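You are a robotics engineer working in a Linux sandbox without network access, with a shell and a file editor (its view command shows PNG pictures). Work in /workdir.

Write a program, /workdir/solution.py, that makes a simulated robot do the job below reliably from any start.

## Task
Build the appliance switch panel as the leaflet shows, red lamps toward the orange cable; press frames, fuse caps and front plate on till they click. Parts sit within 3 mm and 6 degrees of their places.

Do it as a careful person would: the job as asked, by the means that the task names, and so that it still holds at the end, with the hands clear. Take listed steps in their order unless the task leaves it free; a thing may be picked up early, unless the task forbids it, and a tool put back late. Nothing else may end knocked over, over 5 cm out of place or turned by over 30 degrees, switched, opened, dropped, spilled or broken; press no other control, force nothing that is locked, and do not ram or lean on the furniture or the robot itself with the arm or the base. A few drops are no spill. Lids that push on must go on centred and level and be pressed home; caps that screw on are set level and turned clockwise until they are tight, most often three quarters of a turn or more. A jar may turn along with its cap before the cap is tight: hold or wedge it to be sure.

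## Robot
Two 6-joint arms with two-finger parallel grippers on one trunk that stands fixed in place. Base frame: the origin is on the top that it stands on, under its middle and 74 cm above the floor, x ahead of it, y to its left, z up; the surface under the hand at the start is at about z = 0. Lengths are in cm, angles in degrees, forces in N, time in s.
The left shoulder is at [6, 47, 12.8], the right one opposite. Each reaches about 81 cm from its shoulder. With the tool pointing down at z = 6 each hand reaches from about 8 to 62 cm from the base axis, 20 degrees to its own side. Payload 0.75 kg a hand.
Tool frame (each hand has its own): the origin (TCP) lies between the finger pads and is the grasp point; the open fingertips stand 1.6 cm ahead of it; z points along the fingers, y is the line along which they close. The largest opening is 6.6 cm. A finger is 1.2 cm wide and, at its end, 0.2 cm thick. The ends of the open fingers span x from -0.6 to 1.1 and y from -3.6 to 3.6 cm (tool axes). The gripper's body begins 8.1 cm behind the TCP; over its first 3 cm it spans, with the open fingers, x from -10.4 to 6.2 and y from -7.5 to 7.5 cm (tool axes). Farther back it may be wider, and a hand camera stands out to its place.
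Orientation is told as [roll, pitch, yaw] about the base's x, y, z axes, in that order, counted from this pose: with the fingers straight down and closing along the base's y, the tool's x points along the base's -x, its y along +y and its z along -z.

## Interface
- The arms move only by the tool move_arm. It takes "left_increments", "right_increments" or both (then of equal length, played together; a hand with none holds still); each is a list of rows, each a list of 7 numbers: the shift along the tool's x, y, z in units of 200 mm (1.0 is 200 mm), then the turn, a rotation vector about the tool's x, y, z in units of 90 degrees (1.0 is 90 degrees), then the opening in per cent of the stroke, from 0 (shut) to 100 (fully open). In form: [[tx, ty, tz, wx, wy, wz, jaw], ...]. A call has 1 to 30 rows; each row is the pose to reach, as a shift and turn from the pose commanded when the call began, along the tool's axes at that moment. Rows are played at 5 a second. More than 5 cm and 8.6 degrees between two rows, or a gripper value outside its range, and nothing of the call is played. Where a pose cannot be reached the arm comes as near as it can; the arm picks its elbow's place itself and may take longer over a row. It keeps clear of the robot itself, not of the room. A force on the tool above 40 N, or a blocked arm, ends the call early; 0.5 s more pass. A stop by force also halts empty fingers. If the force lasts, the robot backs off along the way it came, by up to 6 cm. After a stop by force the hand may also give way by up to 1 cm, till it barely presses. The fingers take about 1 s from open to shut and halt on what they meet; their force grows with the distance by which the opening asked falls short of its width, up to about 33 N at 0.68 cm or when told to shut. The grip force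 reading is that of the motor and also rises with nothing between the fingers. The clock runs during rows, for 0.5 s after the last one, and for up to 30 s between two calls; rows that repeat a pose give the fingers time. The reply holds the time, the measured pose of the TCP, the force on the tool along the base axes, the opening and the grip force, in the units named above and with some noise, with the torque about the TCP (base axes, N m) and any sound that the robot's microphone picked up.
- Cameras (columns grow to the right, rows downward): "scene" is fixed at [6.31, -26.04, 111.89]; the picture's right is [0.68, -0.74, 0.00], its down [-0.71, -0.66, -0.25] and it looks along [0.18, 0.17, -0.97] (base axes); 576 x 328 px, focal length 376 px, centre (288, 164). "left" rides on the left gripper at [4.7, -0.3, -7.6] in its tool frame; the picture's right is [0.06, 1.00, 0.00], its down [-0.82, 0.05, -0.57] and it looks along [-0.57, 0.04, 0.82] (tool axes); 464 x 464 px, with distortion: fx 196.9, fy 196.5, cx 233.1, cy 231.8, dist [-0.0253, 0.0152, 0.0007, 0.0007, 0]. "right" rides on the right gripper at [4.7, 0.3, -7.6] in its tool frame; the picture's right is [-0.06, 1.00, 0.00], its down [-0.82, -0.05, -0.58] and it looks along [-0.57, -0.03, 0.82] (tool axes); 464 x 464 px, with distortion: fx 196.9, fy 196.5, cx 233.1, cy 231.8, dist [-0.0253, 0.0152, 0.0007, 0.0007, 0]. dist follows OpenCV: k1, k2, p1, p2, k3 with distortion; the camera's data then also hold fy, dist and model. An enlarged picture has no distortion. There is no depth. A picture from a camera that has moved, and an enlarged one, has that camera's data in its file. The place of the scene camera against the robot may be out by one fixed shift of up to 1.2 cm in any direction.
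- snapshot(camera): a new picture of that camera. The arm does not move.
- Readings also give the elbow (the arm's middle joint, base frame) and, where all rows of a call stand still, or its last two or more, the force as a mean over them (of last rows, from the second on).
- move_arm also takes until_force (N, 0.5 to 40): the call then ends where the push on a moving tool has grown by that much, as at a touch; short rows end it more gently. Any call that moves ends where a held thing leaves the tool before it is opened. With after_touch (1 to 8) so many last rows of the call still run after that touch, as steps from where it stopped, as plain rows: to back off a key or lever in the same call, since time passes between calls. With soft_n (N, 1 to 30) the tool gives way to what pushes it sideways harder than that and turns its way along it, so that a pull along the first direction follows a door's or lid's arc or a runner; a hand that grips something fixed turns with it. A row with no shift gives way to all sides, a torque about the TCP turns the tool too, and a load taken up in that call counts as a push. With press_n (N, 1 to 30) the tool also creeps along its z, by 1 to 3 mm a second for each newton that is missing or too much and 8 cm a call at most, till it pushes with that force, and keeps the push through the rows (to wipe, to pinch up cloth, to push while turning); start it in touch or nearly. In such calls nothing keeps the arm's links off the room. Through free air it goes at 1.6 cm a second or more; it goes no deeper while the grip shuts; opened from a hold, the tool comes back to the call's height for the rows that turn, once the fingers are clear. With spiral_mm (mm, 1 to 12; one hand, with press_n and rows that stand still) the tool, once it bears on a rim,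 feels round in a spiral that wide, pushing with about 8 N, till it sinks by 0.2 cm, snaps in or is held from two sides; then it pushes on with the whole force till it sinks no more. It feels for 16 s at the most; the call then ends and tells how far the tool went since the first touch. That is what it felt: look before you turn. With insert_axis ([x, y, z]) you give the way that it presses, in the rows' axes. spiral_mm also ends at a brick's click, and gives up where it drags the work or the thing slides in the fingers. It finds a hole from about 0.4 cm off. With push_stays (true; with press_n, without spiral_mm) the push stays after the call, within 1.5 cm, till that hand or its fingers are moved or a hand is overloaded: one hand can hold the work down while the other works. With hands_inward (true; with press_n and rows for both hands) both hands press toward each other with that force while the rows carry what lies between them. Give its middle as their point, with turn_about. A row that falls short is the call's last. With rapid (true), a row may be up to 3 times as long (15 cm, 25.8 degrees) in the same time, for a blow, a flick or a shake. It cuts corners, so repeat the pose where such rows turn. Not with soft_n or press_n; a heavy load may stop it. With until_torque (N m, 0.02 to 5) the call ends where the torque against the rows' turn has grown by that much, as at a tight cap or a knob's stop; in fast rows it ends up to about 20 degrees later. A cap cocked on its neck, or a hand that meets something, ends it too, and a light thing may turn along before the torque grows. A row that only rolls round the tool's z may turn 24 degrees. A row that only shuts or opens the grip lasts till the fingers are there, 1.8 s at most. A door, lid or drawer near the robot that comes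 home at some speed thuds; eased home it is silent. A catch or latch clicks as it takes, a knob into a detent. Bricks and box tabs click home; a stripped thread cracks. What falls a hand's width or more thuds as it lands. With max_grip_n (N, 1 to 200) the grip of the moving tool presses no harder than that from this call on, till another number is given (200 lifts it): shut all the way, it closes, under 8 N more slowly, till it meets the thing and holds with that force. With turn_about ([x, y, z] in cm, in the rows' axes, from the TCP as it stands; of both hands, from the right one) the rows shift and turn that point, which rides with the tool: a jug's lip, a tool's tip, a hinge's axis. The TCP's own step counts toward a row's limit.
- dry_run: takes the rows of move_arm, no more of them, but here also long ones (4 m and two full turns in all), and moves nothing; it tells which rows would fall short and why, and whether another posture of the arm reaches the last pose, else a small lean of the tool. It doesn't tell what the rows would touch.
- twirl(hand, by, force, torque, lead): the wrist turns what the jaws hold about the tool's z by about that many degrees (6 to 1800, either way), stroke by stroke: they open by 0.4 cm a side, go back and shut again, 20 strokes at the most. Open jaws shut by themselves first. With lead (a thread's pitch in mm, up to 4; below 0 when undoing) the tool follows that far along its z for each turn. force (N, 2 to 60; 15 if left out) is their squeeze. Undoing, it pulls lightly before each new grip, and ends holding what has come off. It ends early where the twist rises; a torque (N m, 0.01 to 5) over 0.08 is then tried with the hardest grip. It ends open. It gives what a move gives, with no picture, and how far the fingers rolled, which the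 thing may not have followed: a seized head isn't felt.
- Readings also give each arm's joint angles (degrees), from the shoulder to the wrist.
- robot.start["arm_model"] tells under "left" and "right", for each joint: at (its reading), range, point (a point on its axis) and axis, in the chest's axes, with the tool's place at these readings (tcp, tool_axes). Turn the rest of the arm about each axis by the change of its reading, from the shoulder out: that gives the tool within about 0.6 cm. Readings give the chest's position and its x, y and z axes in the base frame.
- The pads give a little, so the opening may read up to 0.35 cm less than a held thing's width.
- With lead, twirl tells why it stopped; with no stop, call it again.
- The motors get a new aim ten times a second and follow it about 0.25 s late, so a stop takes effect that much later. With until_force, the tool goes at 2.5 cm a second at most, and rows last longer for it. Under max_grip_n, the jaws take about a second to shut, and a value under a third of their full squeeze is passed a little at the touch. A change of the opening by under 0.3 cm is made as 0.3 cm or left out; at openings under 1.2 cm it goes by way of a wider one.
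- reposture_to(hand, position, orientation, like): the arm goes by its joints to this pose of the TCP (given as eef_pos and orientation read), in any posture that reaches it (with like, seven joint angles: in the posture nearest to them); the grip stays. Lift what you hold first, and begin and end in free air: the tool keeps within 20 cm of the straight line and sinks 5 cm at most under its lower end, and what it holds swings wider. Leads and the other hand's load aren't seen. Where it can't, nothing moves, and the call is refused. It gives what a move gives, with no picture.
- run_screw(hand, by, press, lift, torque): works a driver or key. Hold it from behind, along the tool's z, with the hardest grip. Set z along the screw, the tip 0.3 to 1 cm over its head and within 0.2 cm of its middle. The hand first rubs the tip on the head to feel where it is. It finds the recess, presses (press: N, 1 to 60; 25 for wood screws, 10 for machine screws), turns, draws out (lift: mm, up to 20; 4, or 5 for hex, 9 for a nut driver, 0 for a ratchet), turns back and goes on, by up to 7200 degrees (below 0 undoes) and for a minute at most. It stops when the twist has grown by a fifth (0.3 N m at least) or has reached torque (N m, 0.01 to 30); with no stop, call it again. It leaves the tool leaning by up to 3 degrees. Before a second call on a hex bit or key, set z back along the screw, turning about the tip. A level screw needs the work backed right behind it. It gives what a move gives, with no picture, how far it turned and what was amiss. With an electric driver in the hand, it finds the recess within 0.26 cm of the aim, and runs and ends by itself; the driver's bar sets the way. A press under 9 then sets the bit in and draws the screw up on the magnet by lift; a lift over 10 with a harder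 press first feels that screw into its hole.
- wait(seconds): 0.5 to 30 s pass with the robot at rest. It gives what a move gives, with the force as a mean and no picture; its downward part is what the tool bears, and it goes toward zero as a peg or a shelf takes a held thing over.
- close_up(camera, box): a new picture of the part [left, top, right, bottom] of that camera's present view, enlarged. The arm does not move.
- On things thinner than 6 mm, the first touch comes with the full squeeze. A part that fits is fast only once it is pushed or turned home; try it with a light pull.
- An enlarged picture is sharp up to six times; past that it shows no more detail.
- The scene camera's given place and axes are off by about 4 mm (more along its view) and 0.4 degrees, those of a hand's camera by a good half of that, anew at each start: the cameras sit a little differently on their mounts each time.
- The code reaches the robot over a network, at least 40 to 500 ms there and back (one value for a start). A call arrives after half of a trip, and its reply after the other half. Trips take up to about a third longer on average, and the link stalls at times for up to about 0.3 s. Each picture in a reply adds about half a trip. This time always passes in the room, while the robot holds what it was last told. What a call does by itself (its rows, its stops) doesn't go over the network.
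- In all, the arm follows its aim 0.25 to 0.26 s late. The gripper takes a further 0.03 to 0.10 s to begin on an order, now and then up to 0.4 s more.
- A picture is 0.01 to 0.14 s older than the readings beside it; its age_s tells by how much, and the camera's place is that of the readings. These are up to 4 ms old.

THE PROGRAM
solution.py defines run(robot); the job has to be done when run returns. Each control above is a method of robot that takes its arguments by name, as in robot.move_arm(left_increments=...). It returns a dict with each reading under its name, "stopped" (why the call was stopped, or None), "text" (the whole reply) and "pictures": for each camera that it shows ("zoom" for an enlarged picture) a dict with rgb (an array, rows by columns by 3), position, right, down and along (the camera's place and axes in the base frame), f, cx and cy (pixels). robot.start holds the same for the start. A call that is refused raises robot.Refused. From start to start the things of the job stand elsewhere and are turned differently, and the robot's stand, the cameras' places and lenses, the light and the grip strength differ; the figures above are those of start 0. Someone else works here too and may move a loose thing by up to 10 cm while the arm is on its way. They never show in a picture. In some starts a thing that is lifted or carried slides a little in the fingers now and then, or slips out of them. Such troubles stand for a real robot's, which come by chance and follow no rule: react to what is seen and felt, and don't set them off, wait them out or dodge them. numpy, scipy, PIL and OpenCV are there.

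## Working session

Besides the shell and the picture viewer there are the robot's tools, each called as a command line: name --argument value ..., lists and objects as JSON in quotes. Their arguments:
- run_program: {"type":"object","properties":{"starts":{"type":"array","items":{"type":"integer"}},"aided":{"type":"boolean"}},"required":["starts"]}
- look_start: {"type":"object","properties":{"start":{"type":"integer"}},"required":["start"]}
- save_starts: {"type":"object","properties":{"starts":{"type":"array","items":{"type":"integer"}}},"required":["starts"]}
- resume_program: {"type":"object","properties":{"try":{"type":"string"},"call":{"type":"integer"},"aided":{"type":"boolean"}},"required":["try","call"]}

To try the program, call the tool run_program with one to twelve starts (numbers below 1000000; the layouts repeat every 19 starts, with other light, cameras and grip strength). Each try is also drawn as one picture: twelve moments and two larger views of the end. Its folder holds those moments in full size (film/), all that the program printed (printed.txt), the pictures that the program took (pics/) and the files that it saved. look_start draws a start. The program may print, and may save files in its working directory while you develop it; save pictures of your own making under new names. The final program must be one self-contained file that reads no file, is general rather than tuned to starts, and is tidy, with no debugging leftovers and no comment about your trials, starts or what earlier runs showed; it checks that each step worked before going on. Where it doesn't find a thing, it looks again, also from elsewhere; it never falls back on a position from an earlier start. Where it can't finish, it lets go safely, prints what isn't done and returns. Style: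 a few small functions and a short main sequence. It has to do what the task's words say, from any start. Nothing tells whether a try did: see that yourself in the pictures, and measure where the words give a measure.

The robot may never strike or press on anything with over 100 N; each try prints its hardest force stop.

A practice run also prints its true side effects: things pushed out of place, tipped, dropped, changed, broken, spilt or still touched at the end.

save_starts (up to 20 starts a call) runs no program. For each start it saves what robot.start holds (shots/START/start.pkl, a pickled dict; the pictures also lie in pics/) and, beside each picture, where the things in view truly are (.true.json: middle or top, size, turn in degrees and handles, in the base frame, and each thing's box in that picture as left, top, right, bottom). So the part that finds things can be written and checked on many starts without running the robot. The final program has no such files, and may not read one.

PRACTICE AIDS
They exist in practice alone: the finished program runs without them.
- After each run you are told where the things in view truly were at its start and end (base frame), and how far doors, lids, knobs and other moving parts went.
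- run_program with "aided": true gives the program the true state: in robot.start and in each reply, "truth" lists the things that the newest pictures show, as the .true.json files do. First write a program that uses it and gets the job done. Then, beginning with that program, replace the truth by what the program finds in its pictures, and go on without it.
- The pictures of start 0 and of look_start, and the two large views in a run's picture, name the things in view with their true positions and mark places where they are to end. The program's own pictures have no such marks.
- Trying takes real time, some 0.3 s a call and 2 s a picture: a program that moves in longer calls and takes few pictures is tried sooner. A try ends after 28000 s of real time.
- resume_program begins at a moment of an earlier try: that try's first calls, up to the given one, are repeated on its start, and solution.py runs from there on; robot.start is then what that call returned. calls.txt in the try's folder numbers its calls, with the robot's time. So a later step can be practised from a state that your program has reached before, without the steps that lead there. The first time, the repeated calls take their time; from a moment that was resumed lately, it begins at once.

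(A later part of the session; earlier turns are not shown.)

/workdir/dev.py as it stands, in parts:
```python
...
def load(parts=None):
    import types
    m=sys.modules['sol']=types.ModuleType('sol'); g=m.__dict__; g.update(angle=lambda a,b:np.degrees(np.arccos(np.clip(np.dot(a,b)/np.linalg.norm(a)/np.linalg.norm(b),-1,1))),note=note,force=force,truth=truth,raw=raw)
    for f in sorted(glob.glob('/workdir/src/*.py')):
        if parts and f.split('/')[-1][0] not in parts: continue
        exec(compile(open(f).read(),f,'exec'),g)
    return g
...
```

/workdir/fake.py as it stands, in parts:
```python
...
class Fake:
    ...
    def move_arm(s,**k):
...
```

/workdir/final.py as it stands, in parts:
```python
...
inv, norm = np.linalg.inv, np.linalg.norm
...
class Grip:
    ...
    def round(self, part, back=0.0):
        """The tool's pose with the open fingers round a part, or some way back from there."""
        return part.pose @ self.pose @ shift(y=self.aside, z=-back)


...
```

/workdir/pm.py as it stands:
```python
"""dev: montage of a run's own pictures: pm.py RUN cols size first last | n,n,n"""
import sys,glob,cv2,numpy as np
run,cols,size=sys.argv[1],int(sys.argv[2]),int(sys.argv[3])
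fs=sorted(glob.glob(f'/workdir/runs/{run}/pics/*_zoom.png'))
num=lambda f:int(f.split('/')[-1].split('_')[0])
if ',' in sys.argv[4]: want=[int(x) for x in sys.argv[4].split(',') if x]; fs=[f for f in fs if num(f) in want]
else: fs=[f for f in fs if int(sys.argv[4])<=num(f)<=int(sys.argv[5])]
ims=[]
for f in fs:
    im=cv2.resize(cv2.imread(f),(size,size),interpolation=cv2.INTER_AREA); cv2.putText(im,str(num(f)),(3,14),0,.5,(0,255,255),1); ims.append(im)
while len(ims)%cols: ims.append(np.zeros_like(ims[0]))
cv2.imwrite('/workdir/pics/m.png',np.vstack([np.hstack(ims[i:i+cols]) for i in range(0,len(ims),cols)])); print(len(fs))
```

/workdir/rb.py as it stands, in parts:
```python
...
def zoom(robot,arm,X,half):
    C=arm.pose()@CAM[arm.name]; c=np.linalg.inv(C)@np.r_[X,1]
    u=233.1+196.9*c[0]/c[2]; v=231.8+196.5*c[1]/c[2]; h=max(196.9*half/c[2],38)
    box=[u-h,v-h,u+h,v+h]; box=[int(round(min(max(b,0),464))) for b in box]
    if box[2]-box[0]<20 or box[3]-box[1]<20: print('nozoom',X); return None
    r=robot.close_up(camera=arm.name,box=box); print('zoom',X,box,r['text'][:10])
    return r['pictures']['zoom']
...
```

```bash
cd /workdir && cmp final.py solution.py && ls runs/068_start184 runs/068_start184/film && tail -5 runs/068_start184/printed.txt && grep -vc "move_arm$\|close_up$\|wait$\|reposture_to$" runs/068_start184/calls.txt; head -c 600 runs/068_start184/printed.txt; cat /tmp/pm.py
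```

```text
runs/068_start184:
calls.txt
film
film.png
pics
printed.txt
solution.py

runs/068_start184/film:
00_0s.png
01_38s.png
02_88s.png
03_131s.png
04_189s.png
05_300s.png
06_423s.png
07_655s.png
08_768s.png
09_897s.png
10_1109s.png
11_1251s.png
The panel is built.
0
The panel is built.
import cv2,glob,numpy as np,sys,json
run,a,b=sys.argv[1],int(sys.argv[2]),int(sys.argv[3]); S=int(sys.argv[4]) if len(sys.argv)>4 else 230; C=int(sys.argv[5]) if len(sys.argv)>5 else 5
f=[x for x in sorted(glob.glob(f'runs/{run}/pics/*zoom.png')) if a<=int(x.split('/')[-1].split('_')[0])<=b]
ims=[]
for x in f:
    im=cv2.resize(cv2.imread(x),(S,S),interpolation=cv2.INTER_AREA); cv2.putText(im,x.split('/')[-1][:3],(2,16),0,.6,(0,255,255),2); ims.append(im)
ims+=[ims[0]*0]*(-len(ims)%C)
cv2.imwrite('pics/m.png',np.vstack([np.hstack(ims[k:k+C]) for k in range(0,len(ims),C)])); print(len(f))
```

View /workdir/runs/068_start180/film.png

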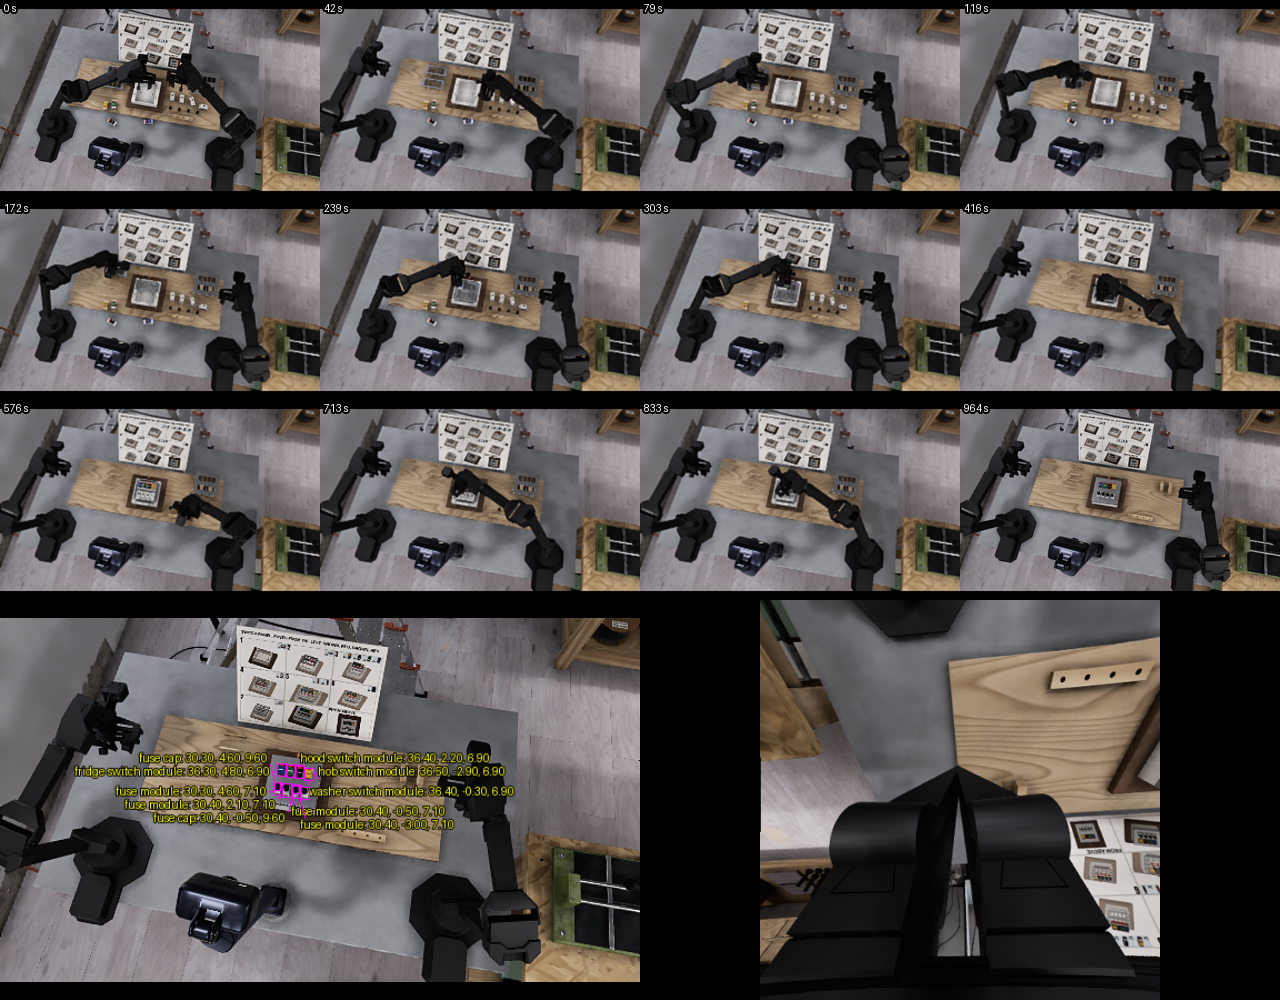

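View /workdir/runs/068_start187/film.png

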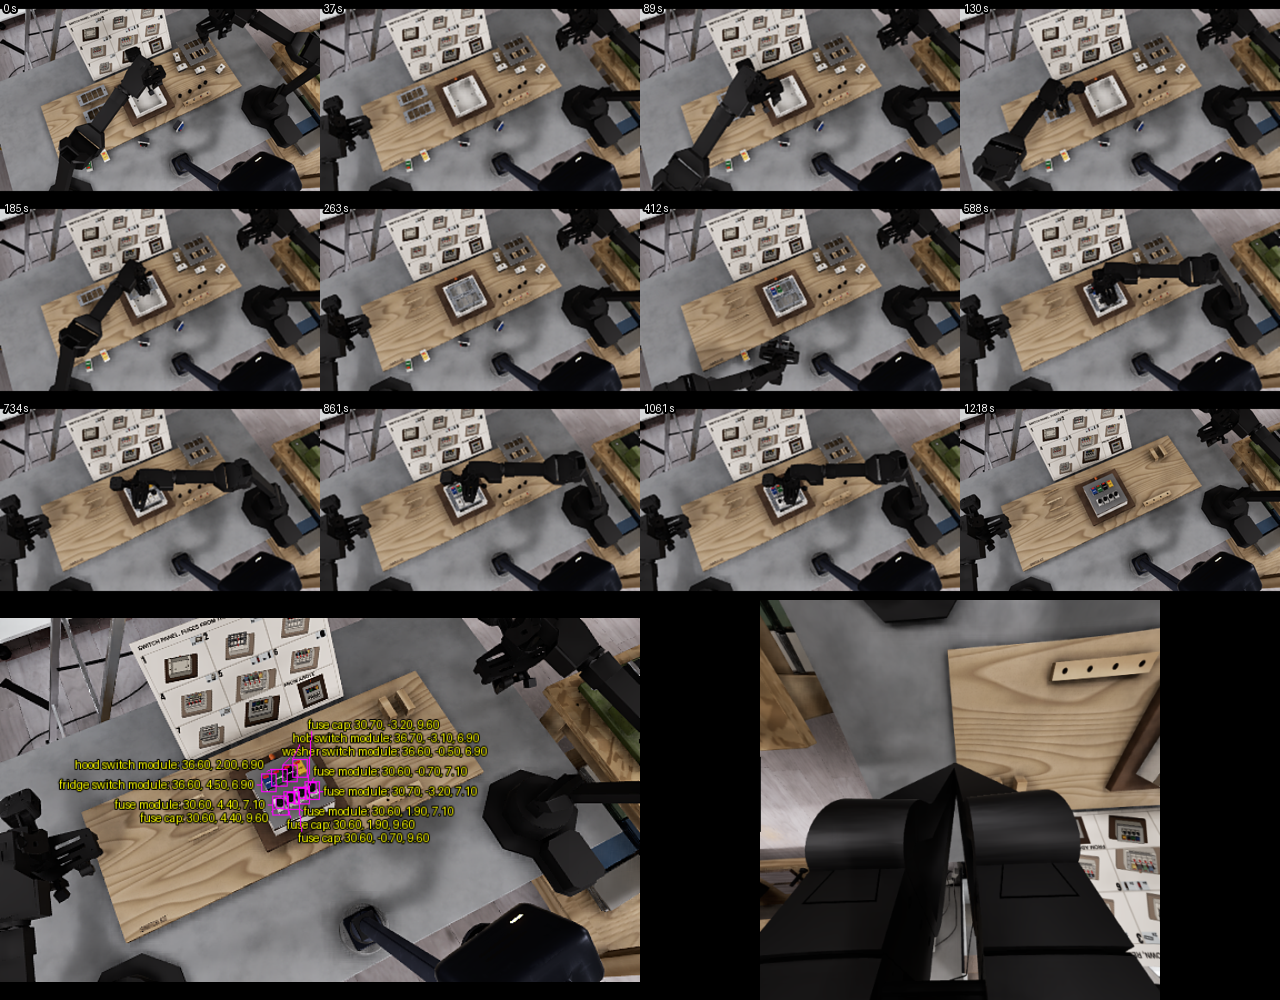

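View /workdir/runs/068_start184/film.png

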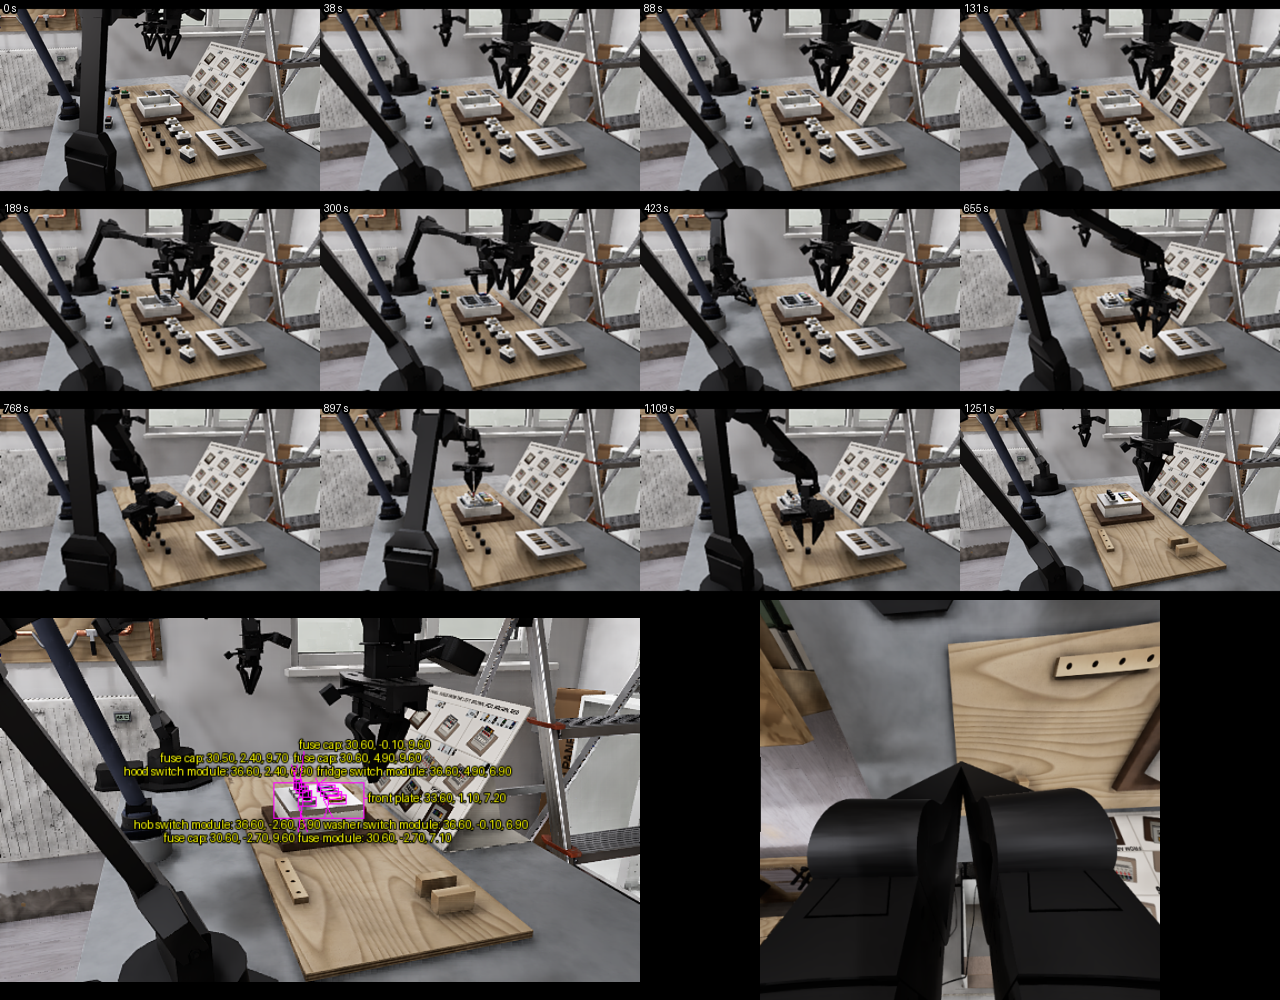

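```bash
cd /workdir && tail -3 runs/068_start184/calls.txt && awk '{t=$2; d=t-p; p=t; if ($1>=600 && $1<=720) printf "%s:%s(%.1f) ", $1, substr($4,1,4), d}' runs/068_start184/calls.txt; echo; cat > solution.py <<'EOF'
def run(robot):
    print(robot.start["text"][-300:])
    for name in ("scene",):
        r = robot.snapshot(camera=name)
        for t in r.get("truth", []):
            if "cap" in t["name"] or "plate" in t["name"] or "fuse" in t["name"]:
                print({k: v for k, v in t.items() if k not in ("box", "handles", "size")})
EOF
grep -c "9\.7" truth_all.txt
```

```text
770 1242.6 s close_up
771 1248.8 s move_arm
772 1250.6 s move_arm
600:move(1.7) 601:move(1.4) 602:move(1.4) 603:move(1.4) 604:move(1.6) 605:move(1.5) 606:move(1.5) 607:move(1.4) 608:move(1.2) 609:move(1.2) 610:move(1.4) 611:move(1.2) 612:move(1.0) 613:move(2.0) 614:move(1.7) 615:wait(1.3) 616:repo(1.0) 617:clos(0.4) 618:move(6.6) 619:move(2.3) 620:clos(0.3) 621:move(1.9) 622:clos(0.4) 623:move(1.7) 624:move(1.5) 625:move(2.2) 626:clos(0.3) 627:move(1.8) 628:clos(0.4) 629:move(5.4) 630:move(2.2) 631:clos(0.3) 632:clos(0.6) 633:move(2.1) 634:move(1.5) 635:move(1.4) 636:move(1.3) 637:move(1.3) 638:move(1.2) 639:move(1.2) 640:move(1.0) 641:move(2.0) 642:move(1.6) 643:wait(1.3) 644:repo(1.1) 645:clos(0.4) 646:move(7.0) 647:move(2.2) 648:clos(0.3) 649:move(1.9) 650:clos(0.4) 651:move(1.7) 652:move(1.4) 653:move(1.4) 654:move(1.5) 655:move(1.4) 656:move(2.3) 657:clos(0.3) 658:move(1.8) 659:clos(0.3) 660:move(5.5) 661:move(2.2) 662:clos(0.3) 663:clos(0.6) 664:move(2.3) 665:move(1.4) 666:move(1.4) 667:move(1.5) 668:move(1.5) 669:move(1.2) 670:move(1.2) 671:move(1.3) 672:move(1.0) 673:move(2.0) 674:move(1.6) 675:wait(1.4) 676:repo(1.0) 677:clos(0.3) 678:move(7.0) 679:move(2.2) 680:clos(0.3) 681:move(2.0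) 682:clos(0.3) 683:move(1.7) 684:move(1.5) 685:move(2.0) 686:clos(0.3) 687:move(1.8) 688:clos(0.4) 689:move(5.4) 690:move(2.2) 691:clos(0.4) 692:clos(0.5) 693:move(2.4) 694:move(1.4) 695:move(1.4) 696:move(1.5) 697:move(1.4) 698:move(1.4) 699:move(1.4) 700:move(1.4) 701:move(1.4) 702:move(1.4) 703:wait(1.5) 704:repo(1.0) 705:clos(0.3) 706:clos(0.6) 707:move(2.3) 708:move(1.7) 709:move(1.4) 710:move(1.5) 711:move(1.5) 712:move(1.2) 713:move(1.2) 714:move(1.1) 715:move(2.0) 716:move(1.6) 717:wait(1.4) 718:repo(1.0) 719:clos(0.3) 720:move(6.0) 
4
```

resume_program --try "068_start184" --call 772 --aided true

```text
start 184: the program ran to its end; ended at 1251 s after 1 calls; force stops 0; side effects: none; picture: runs/069_start184/film.png
truly, at the start (base frame, cm): fridge switch module middle [20.0, 32.7, 3.1], turned -72.0 degrees; fuse module middle [34.3, -14.0, 3.3], turned -86.0 degrees; cartridge fuse middle [23.0, -15.1, 2.5], turned -90.0 degrees; hood switch module middle [23.7, 24.7, 3.1], turned -94.0 degrees; fuse module middle [33.9, -19.6, 3.3], turned -89.0 degrees; cartridge fuse middle [23.0, -22.3, 2.5], turned -90.0 degrees; washer switch module middle [13.1, -3.6, 1.9], turned -15.0 degrees; fuse module middle [34.3, -25.2, 3.3], turned -92.0 degrees; cartridge fuse middle [23.0, -18.7, 2.5], turned -90.0 degrees; hob switch module middle [16.8, 17.9, 2.3], turned -100.0 degrees; fuse module middle [31.8, -34.5, 3.3], turned -160.0 degrees; cartridge fuse middle [23.0, -25.9, 2.5], turned -90.0 degrees; grid frame middle [45.5, 22.0, 2.3], turned -90.0 degrees; grid frame middle [36.7, 22.0, 2.3], turned -90.0 degrees; fuse cap middle [27.7, -14.0, 2.1], turned -90.0 degrees; fuse cap middle [27.7, -19.2, 2.1], turned -90.0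 degrees
truly, at the end (base frame, cm): fridge switch module middle [36.6, 4.9, 6.9], turned -90.0 degrees; fuse module middle [30.6, 4.9, 7.1], turned 90.0 degrees; cartridge fuse middle [30.6, 4.8, 8.8], turned 15.0 degrees; hood switch module middle [36.6, 2.4, 6.9], turned -90.0 degrees; fuse module middle [30.6, 2.4, 7.1], turned 89.0 degrees; washer switch module middle [36.6, -0.1, 6.9], turned -90.0 degrees; fuse module middle [30.6, -0.1, 7.1], turned 90.0 degrees; hob switch module middle [36.6, -2.6, 6.9], turned -90.0 degrees; fuse module middle [30.6, -2.7, 7.1], turned -90.0 degrees; grid frame middle [30.6, 1.1, 6.9], turned -90.0 degrees; grid frame middle [36.6, 1.1, 6.9], turned 90.0 degrees; fuse cap middle [30.6, 4.9, 9.6], turned 166.0 degrees; fuse cap middle [30.5, 2.4, 9.7], turned 37.0 degrees; fuse cap middle [30.6, -0.1, 9.6], turned 53.0 degrees; fuse cap middle [30.6, -2.7, 9.6], turned 57.0 degrees; front plate middle [33.6, 1.1, 7.2], turned 90.0 degrees
_opening: 0.0
right_grasp_force: 19.2
right_joint angles: [13.6, -26.2, 0.0, 110.4, -0.1, 93.7, 9.6]
right_elbow: [-1.69, -48.89, 42.39]
right joints allow a turn about the tool's z of: [160.0, -180.0]
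chest position: [0.0, -0.0, 12.79]
chest axes: [[1.0, 0.0, 0.0], [0.0, 1.0, 0.0], [0.0, 0.0, 1.0]]
{'name': 'fuse module', 'centre': [30.6, 4.9, 7.1], 'yaw': 90.0, 'tilt': 0, 'foot_top_z': [5.0, 9.1]}
{'name': 'cartridge fuse', 'centre': [30.6, 4.8, 8.8], 'yaw': 15.0, 'tilt': 0, 'foot_top_z': [7.5, 10.1]}
{'name': 'fuse module', 'centre': [30.6, 2.4, 7.1], 'yaw': 89.0, 'tilt': 0, 'foot_top_z': [5.0, 9.1]}
{'name': 'cartridge fuse', 'centre': [30.6, 2.4, 8.8], 'yaw': 16.0, 'tilt': 0, 'foot_top_z': [7.5, 10.1]}
{'name': 'fuse module', 'centre': [30.6, -0.1, 7.1], 'yaw': 90.0, 'tilt': 0, 'foot_top_z': [5.0, 9.1]}
{'name': 'cartridge fuse', 'centre': [30.6, -0.1, 8.8], 'yaw': 37.0, 'tilt': 0, 'foot_top_z': [7.5, 10.1]}
{'name': 'fuse module', 'centre': [30.6, -2.7, 7.1], 'yaw': -90.0, 'tilt': 0, 'foot_top_z': [5.0, 9.1]}
{'name': 'cartridge fuse', 'centre': [30.5, -2.8, 8.8], 'yaw': 45.0, 'tilt': 0, 'foot_top_z': [7.5, 10.1]}
{'name': 'fuse cap', 'centre': [30.6, 4.9, 9.6], 'yaw': 166.0, 'tilt': 0, 'foot_top_z': [8.7, 10.4]}
{'name': 'fuse cap', 'centre': [30.5, 2.4, 9.7], 'yaw': 37.0, 'tilt': 0, 'foot_top_z': [8.8, 10.5]}
```

```bash
cd /workdir && cat > solution.py <<'EOF'
import numpy as np, re
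from scipy.spatial.transform import Rotation
def run(robot):
    R = Rotation.from_euler("xyz", robot.start["right_orientation"], degrees=True).as_matrix() @ np.diag([-1, 1, -1])
    up = R.T @ [0, 0, 1]
    def show(tag, r):
        t = [(t["centre"], t["tilt"], t["foot_top_z"]) for t in robot.snapshot(camera="right").get("truth", []) if "cap" in t["name"] and abs(t["centre"][1] - 2.4) < 1]
        print(tag, r["right_eef_pos"], r["right_contact_force"], r["right_opening"], re.findall("heard.*", r["text"]), t)
    def go(dz, jaw, n=3):
        return robot.move_arm(right_increments=[[*(up * dz / 20).round(5).tolist(), 0, 0, 0, jaw]] * n)
    show("start", robot.start)
    show("down", go(-2, 36)); show("down", go(-2.3, 36)); show("shut", go(0, 0, 8))
    for k in range(9):
        show("pull", go(0.6, 0))
EOF
```

```text
(no output)
```

resume_program --try "068_start184" --call 644 --aided true

```text
start 184: the program ran to its end; ended at 1070 s after 25 calls; force stops 0; side effects: gs cap2 is still touched; picture: runs/070_start184/film.png
truly, at the start (base frame, cm): fridge switch module middle [20.0, 32.7, 3.1], turned -72.0 degrees; fuse module middle [34.3, -14.0, 3.3], turned -86.0 degrees; cartridge fuse middle [23.0, -15.1, 2.5], turned -90.0 degrees; hood switch module middle [23.7, 24.7, 3.1], turned -94.0 degrees; fuse module middle [33.9, -19.6, 3.3], turned -89.0 degrees; cartridge fuse middle [23.0, -22.3, 2.5], turned -90.0 degrees; washer switch module middle [13.1, -3.6, 1.9], turned -15.0 degrees; fuse module middle [34.3, -25.2, 3.3], turned -92.0 degrees; cartridge fuse middle [23.0, -18.7, 2.5], turned -90.0 degrees; hob switch module middle [16.8, 17.9, 2.3], turned -100.0 degrees; fuse module middle [31.8, -34.5,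 3.3], turned -160.0 degrees; cartridge fuse middle [23.0, -25.9, 2.5], turned -90.0 degrees; grid frame middle [45.5, 22.0, 2.3], turned -90.0 degrees; grid frame middle [36.7, 22.0, 2.3], turned -90.0 degrees; fuse cap middle [27.7, -14.0, 2.1], turned -90.0 degrees; fuse cap middle [27.7, -19.2, 2.1], turned -90.0 degrees
truly, at the end (base frame, cm): fridge switch module middle [36.7, 4.9, 6.9], turned -90.0 degrees; fuse module middle [30.6, 4.9, 7.1], turned 90.0 degrees; cartridge fuse middle [30.6, 4.8, 8.8], turned 15.0 degrees; hood switch module middle [36.6, 2.4, 6.9], turned -90.0 degrees; fuse module middle [30.5, 2.3, 11.4], turned 90.0 degrees; washer switch module middle [36.6, -0.1, 6.9], turned -90.0 degrees; fuse module middle [30.6, -0.2, 7.1], turned 90.0 degrees; cartridge fuse middle [30.6, -0.2, 8.8], turned 41.0 degrees; hob switch module middle [36.6, -2.6, 6.9], turned -90.0 degrees; fuse module middle [30.6, -2.7, 7.1], turned -90.0 degrees; cartridge fuse middle [30.5, -2.8, 8.8], turned 45.0 degrees; grid frame middle [30.6, 1.1, 6.9], turned -90.0 degrees; grid frame middle [36.6, 1.1, 6.9], turned 90.0 degrees; fuse cap middle [30.6, 4.9, 9.6], turned 166.0 degrees; fuse cap middle [30.4, 2.2, 14.1], turned 38.0 degrees; fuse cap middle [27.7, -24.4, 2.1], turned -90.0 degrees
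start [30.36, 2.67, 15.41] [-1.6, -2.8, -3.7] 2.29 [] [([30.6, 2.3, 9.7], 0, [8.8, 10.5])]
down [30.43, 2.87, 14.07] [1.9, 5.9, 1.6] 2.29 [] [([30.6, 2.3, 9.7], 0, [8.8, 10.5])]
down [30.37, 2.8, 12.03] [1.5, 3.3, 1.8] 2.29 [] [([30.6, 2.3, 9.7], 0, [8.8, 10.5])]
shut [30.39, 2.79, 11.99] [1.5, 3.7, 4.6] 1.48 [] [([30.5, 2.4, 9.7], 0, [8.8, 10.5])]
pull [30.34, 2.65, 12.13] [-2.2, -4.4, -3.1] 1.48 [] [([30.5, 2.2, 9.8], 2, [8.9, 10.7])]
pull [30.34, 2.61, 12.45] [-2.2, -3.8, -3.0] 1.48 [] [([30.5, 2.2, 10.2], 3, [9.3, 11.1])]
pull [30.34, 2.63, 12.99] [-2.0, -4.6, -4.0] 1.48 [] [([30.5, 2.2, 10.7], 3, [9.8, 11.6])]
pull [30.35, 2.61, 13.58] [-2.7, -4.3, -2.5] 1.48 [] [([30.5, 2.2, 11.3], 3, [10.4, 12.2])]
pull [30.34, 2.6, 13.92] [-0.3, -2.5, -3.8] 1.48 [] [([30.4, 2.2, 11.6], 3, [10.7, 12.5])]
pull [30.33, 2.55, 14.54] [-1.1, -3.1, -2.9] 1.48 [] [([30.4, 2.1, 12.2], 2, [11.3, 13.1])]
pull [30.34, 2.57, 15.09] [-1.3, -3.0, -3.6] 1.48 [] [([30.4, 2.2, 12.8], 3, [11.9, 13.7])]
pull [30.36, 2.62, 15.76] [-2.0, -2.9, -3.5] 1.48 [] [([30.5, 2.2, 13.5], 3, [12.6, 14.4])]
pull [30.32, 2.6, 16.36] [-1.5, -3.6, -3.3] 1.48 [] [([30.4, 2.2, 14.1], 3, [13.2, 15.0])]
```

```bash
cd /workdir && cp solution.py /tmp/pulltest.py && cp old/final_068.py solution.py && cat runs/070_start184/printed.txt
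```

```text
start [30.36, 2.67, 15.41] [-1.6, -2.8, -3.7] 2.29 [] [([30.6, 2.3, 9.7], 0, [8.8, 10.5])]
down [30.43, 2.87, 14.07] [1.9, 5.9, 1.6] 2.29 [] [([30.6, 2.3, 9.7], 0, [8.8, 10.5])]
down [30.37, 2.8, 12.03] [1.5, 3.3, 1.8] 2.29 [] [([30.6, 2.3, 9.7], 0, [8.8, 10.5])]
shut [30.39, 2.79, 11.99] [1.5, 3.7, 4.6] 1.48 [] [([30.5, 2.4, 9.7], 0, [8.8, 10.5])]
pull [30.34, 2.65, 12.13] [-2.2, -4.4, -3.1] 1.48 [] [([30.5, 2.2, 9.8], 2, [8.9, 10.7])]
pull [30.34, 2.61, 12.45] [-2.2, -3.8, -3.0] 1.48 [] [([30.5, 2.2, 10.2], 3, [9.3, 11.1])]
pull [30.34, 2.63, 12.99] [-2.0, -4.6, -4.0] 1.48 [] [([30.5, 2.2, 10.7], 3, [9.8, 11.6])]
pull [30.35, 2.61, 13.58] [-2.7, -4.3, -2.5] 1.48 [] [([30.5, 2.2, 11.3], 3, [10.4, 12.2])]
pull [30.34, 2.6, 13.92] [-0.3, -2.5, -3.8] 1.48 [] [([30.4, 2.2, 11.6], 3, [10.7, 12.5])]
pull [30.33, 2.55, 14.54] [-1.1, -3.1, -2.9] 1.48 [] [([30.4, 2.1, 12.2], 2, [11.3, 13.1])]
pull [30.34, 2.57, 15.09] [-1.3, -3.0, -3.6] 1.48 [] [([30.4, 2.2, 12.8], 3, [11.9, 13.7])]
pull [30.36, 2.62, 15.76] [-2.0, -2.9, -3.5] 1.48 [] [([30.5, 2.2, 13.5], 3, [12.6, 14.4])]
pull [30.32, 2.6, 16.36] [-1.5, -3.6, -3.3] 1.48 [] [([30.4, 2.2, 14.1], 3, [13.2, 15.0])]
```

```bash
cd /workdir && cmp solution.py final.py && cat > /tmp/fz.py <<'EOF'
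import cv2,glob,numpy as np,sys,json
rows=[]
for run in sorted(glob.glob(f'runs/{sys.argv[1]}_*')):
    # close views aimed at the fuse row, from the end back: the fuses' own checks are those before the first cap is fetched
    fs=sorted(glob.glob(run+'/pics/*zoom.png'),key=lambda f:int(f.split('/')[-1].split('_')[0])); hits=[]
    for f in fs:
        j=json.load(open(f[:-4]+'.json')); h,w=cv2.imread(f).shape[:2] if not hits else (h,w)
        r=np.array(j['along'])+np.array(j['right'])*(w/2-j['cx'])/j['f']+np.array(j['down'])*(h/2-j['cy'])/j['f']; p=np.array(j['position'])
        at=p+r*(2.5-p[2])/r[2]; hits.append((at,np.linalg.norm(at-p),j['f']))
    rack=[i for i,(a,d,f) in enumerate(hits) if abs(a[0]-23)<2.2 and a[1]<-7 and d<19 and i>len(hits)*.5 and hits[i][2]>1000]
    groups=[i for i in rack if i+1 not in rack]
    tiles=[]
    for i in groups:
        nxt=next((k for k in range(i+1,len(hits)) if 20<hits[k][0][0]<29.5 and hits[k][1]<19 and hits[k][2]>1000 and abs(hits[k][0][1]-hits[i+2][0][1])>7),None)
        if nxt and nxt>i+3: tiles.append(cv2.resize(cv2.imread(fs[nxt-1]),(105,105),interpolation=cv2.INTER_AREA))
    n=len(tiles); tiles=(tiles+[np.zeros((105,105,3),np.uint8)]*4)[:4]; im=np.hstack(tiles+[np.full((105,8,3),255,np.uint8)])
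    cv2.putText(im,run[-3:]+('' if n==4 else f' n={n}'),(2,14),0,.5,(0,255,255),2); rows.append(im)
cv2.imwrite('pics/m.png',np.vstack([np.hstack(rows[k:k+3]) for k in range(0,len(rows),3)]))
EOF
python3 /tmp/fz.py 068
```

```text
(no output)
```

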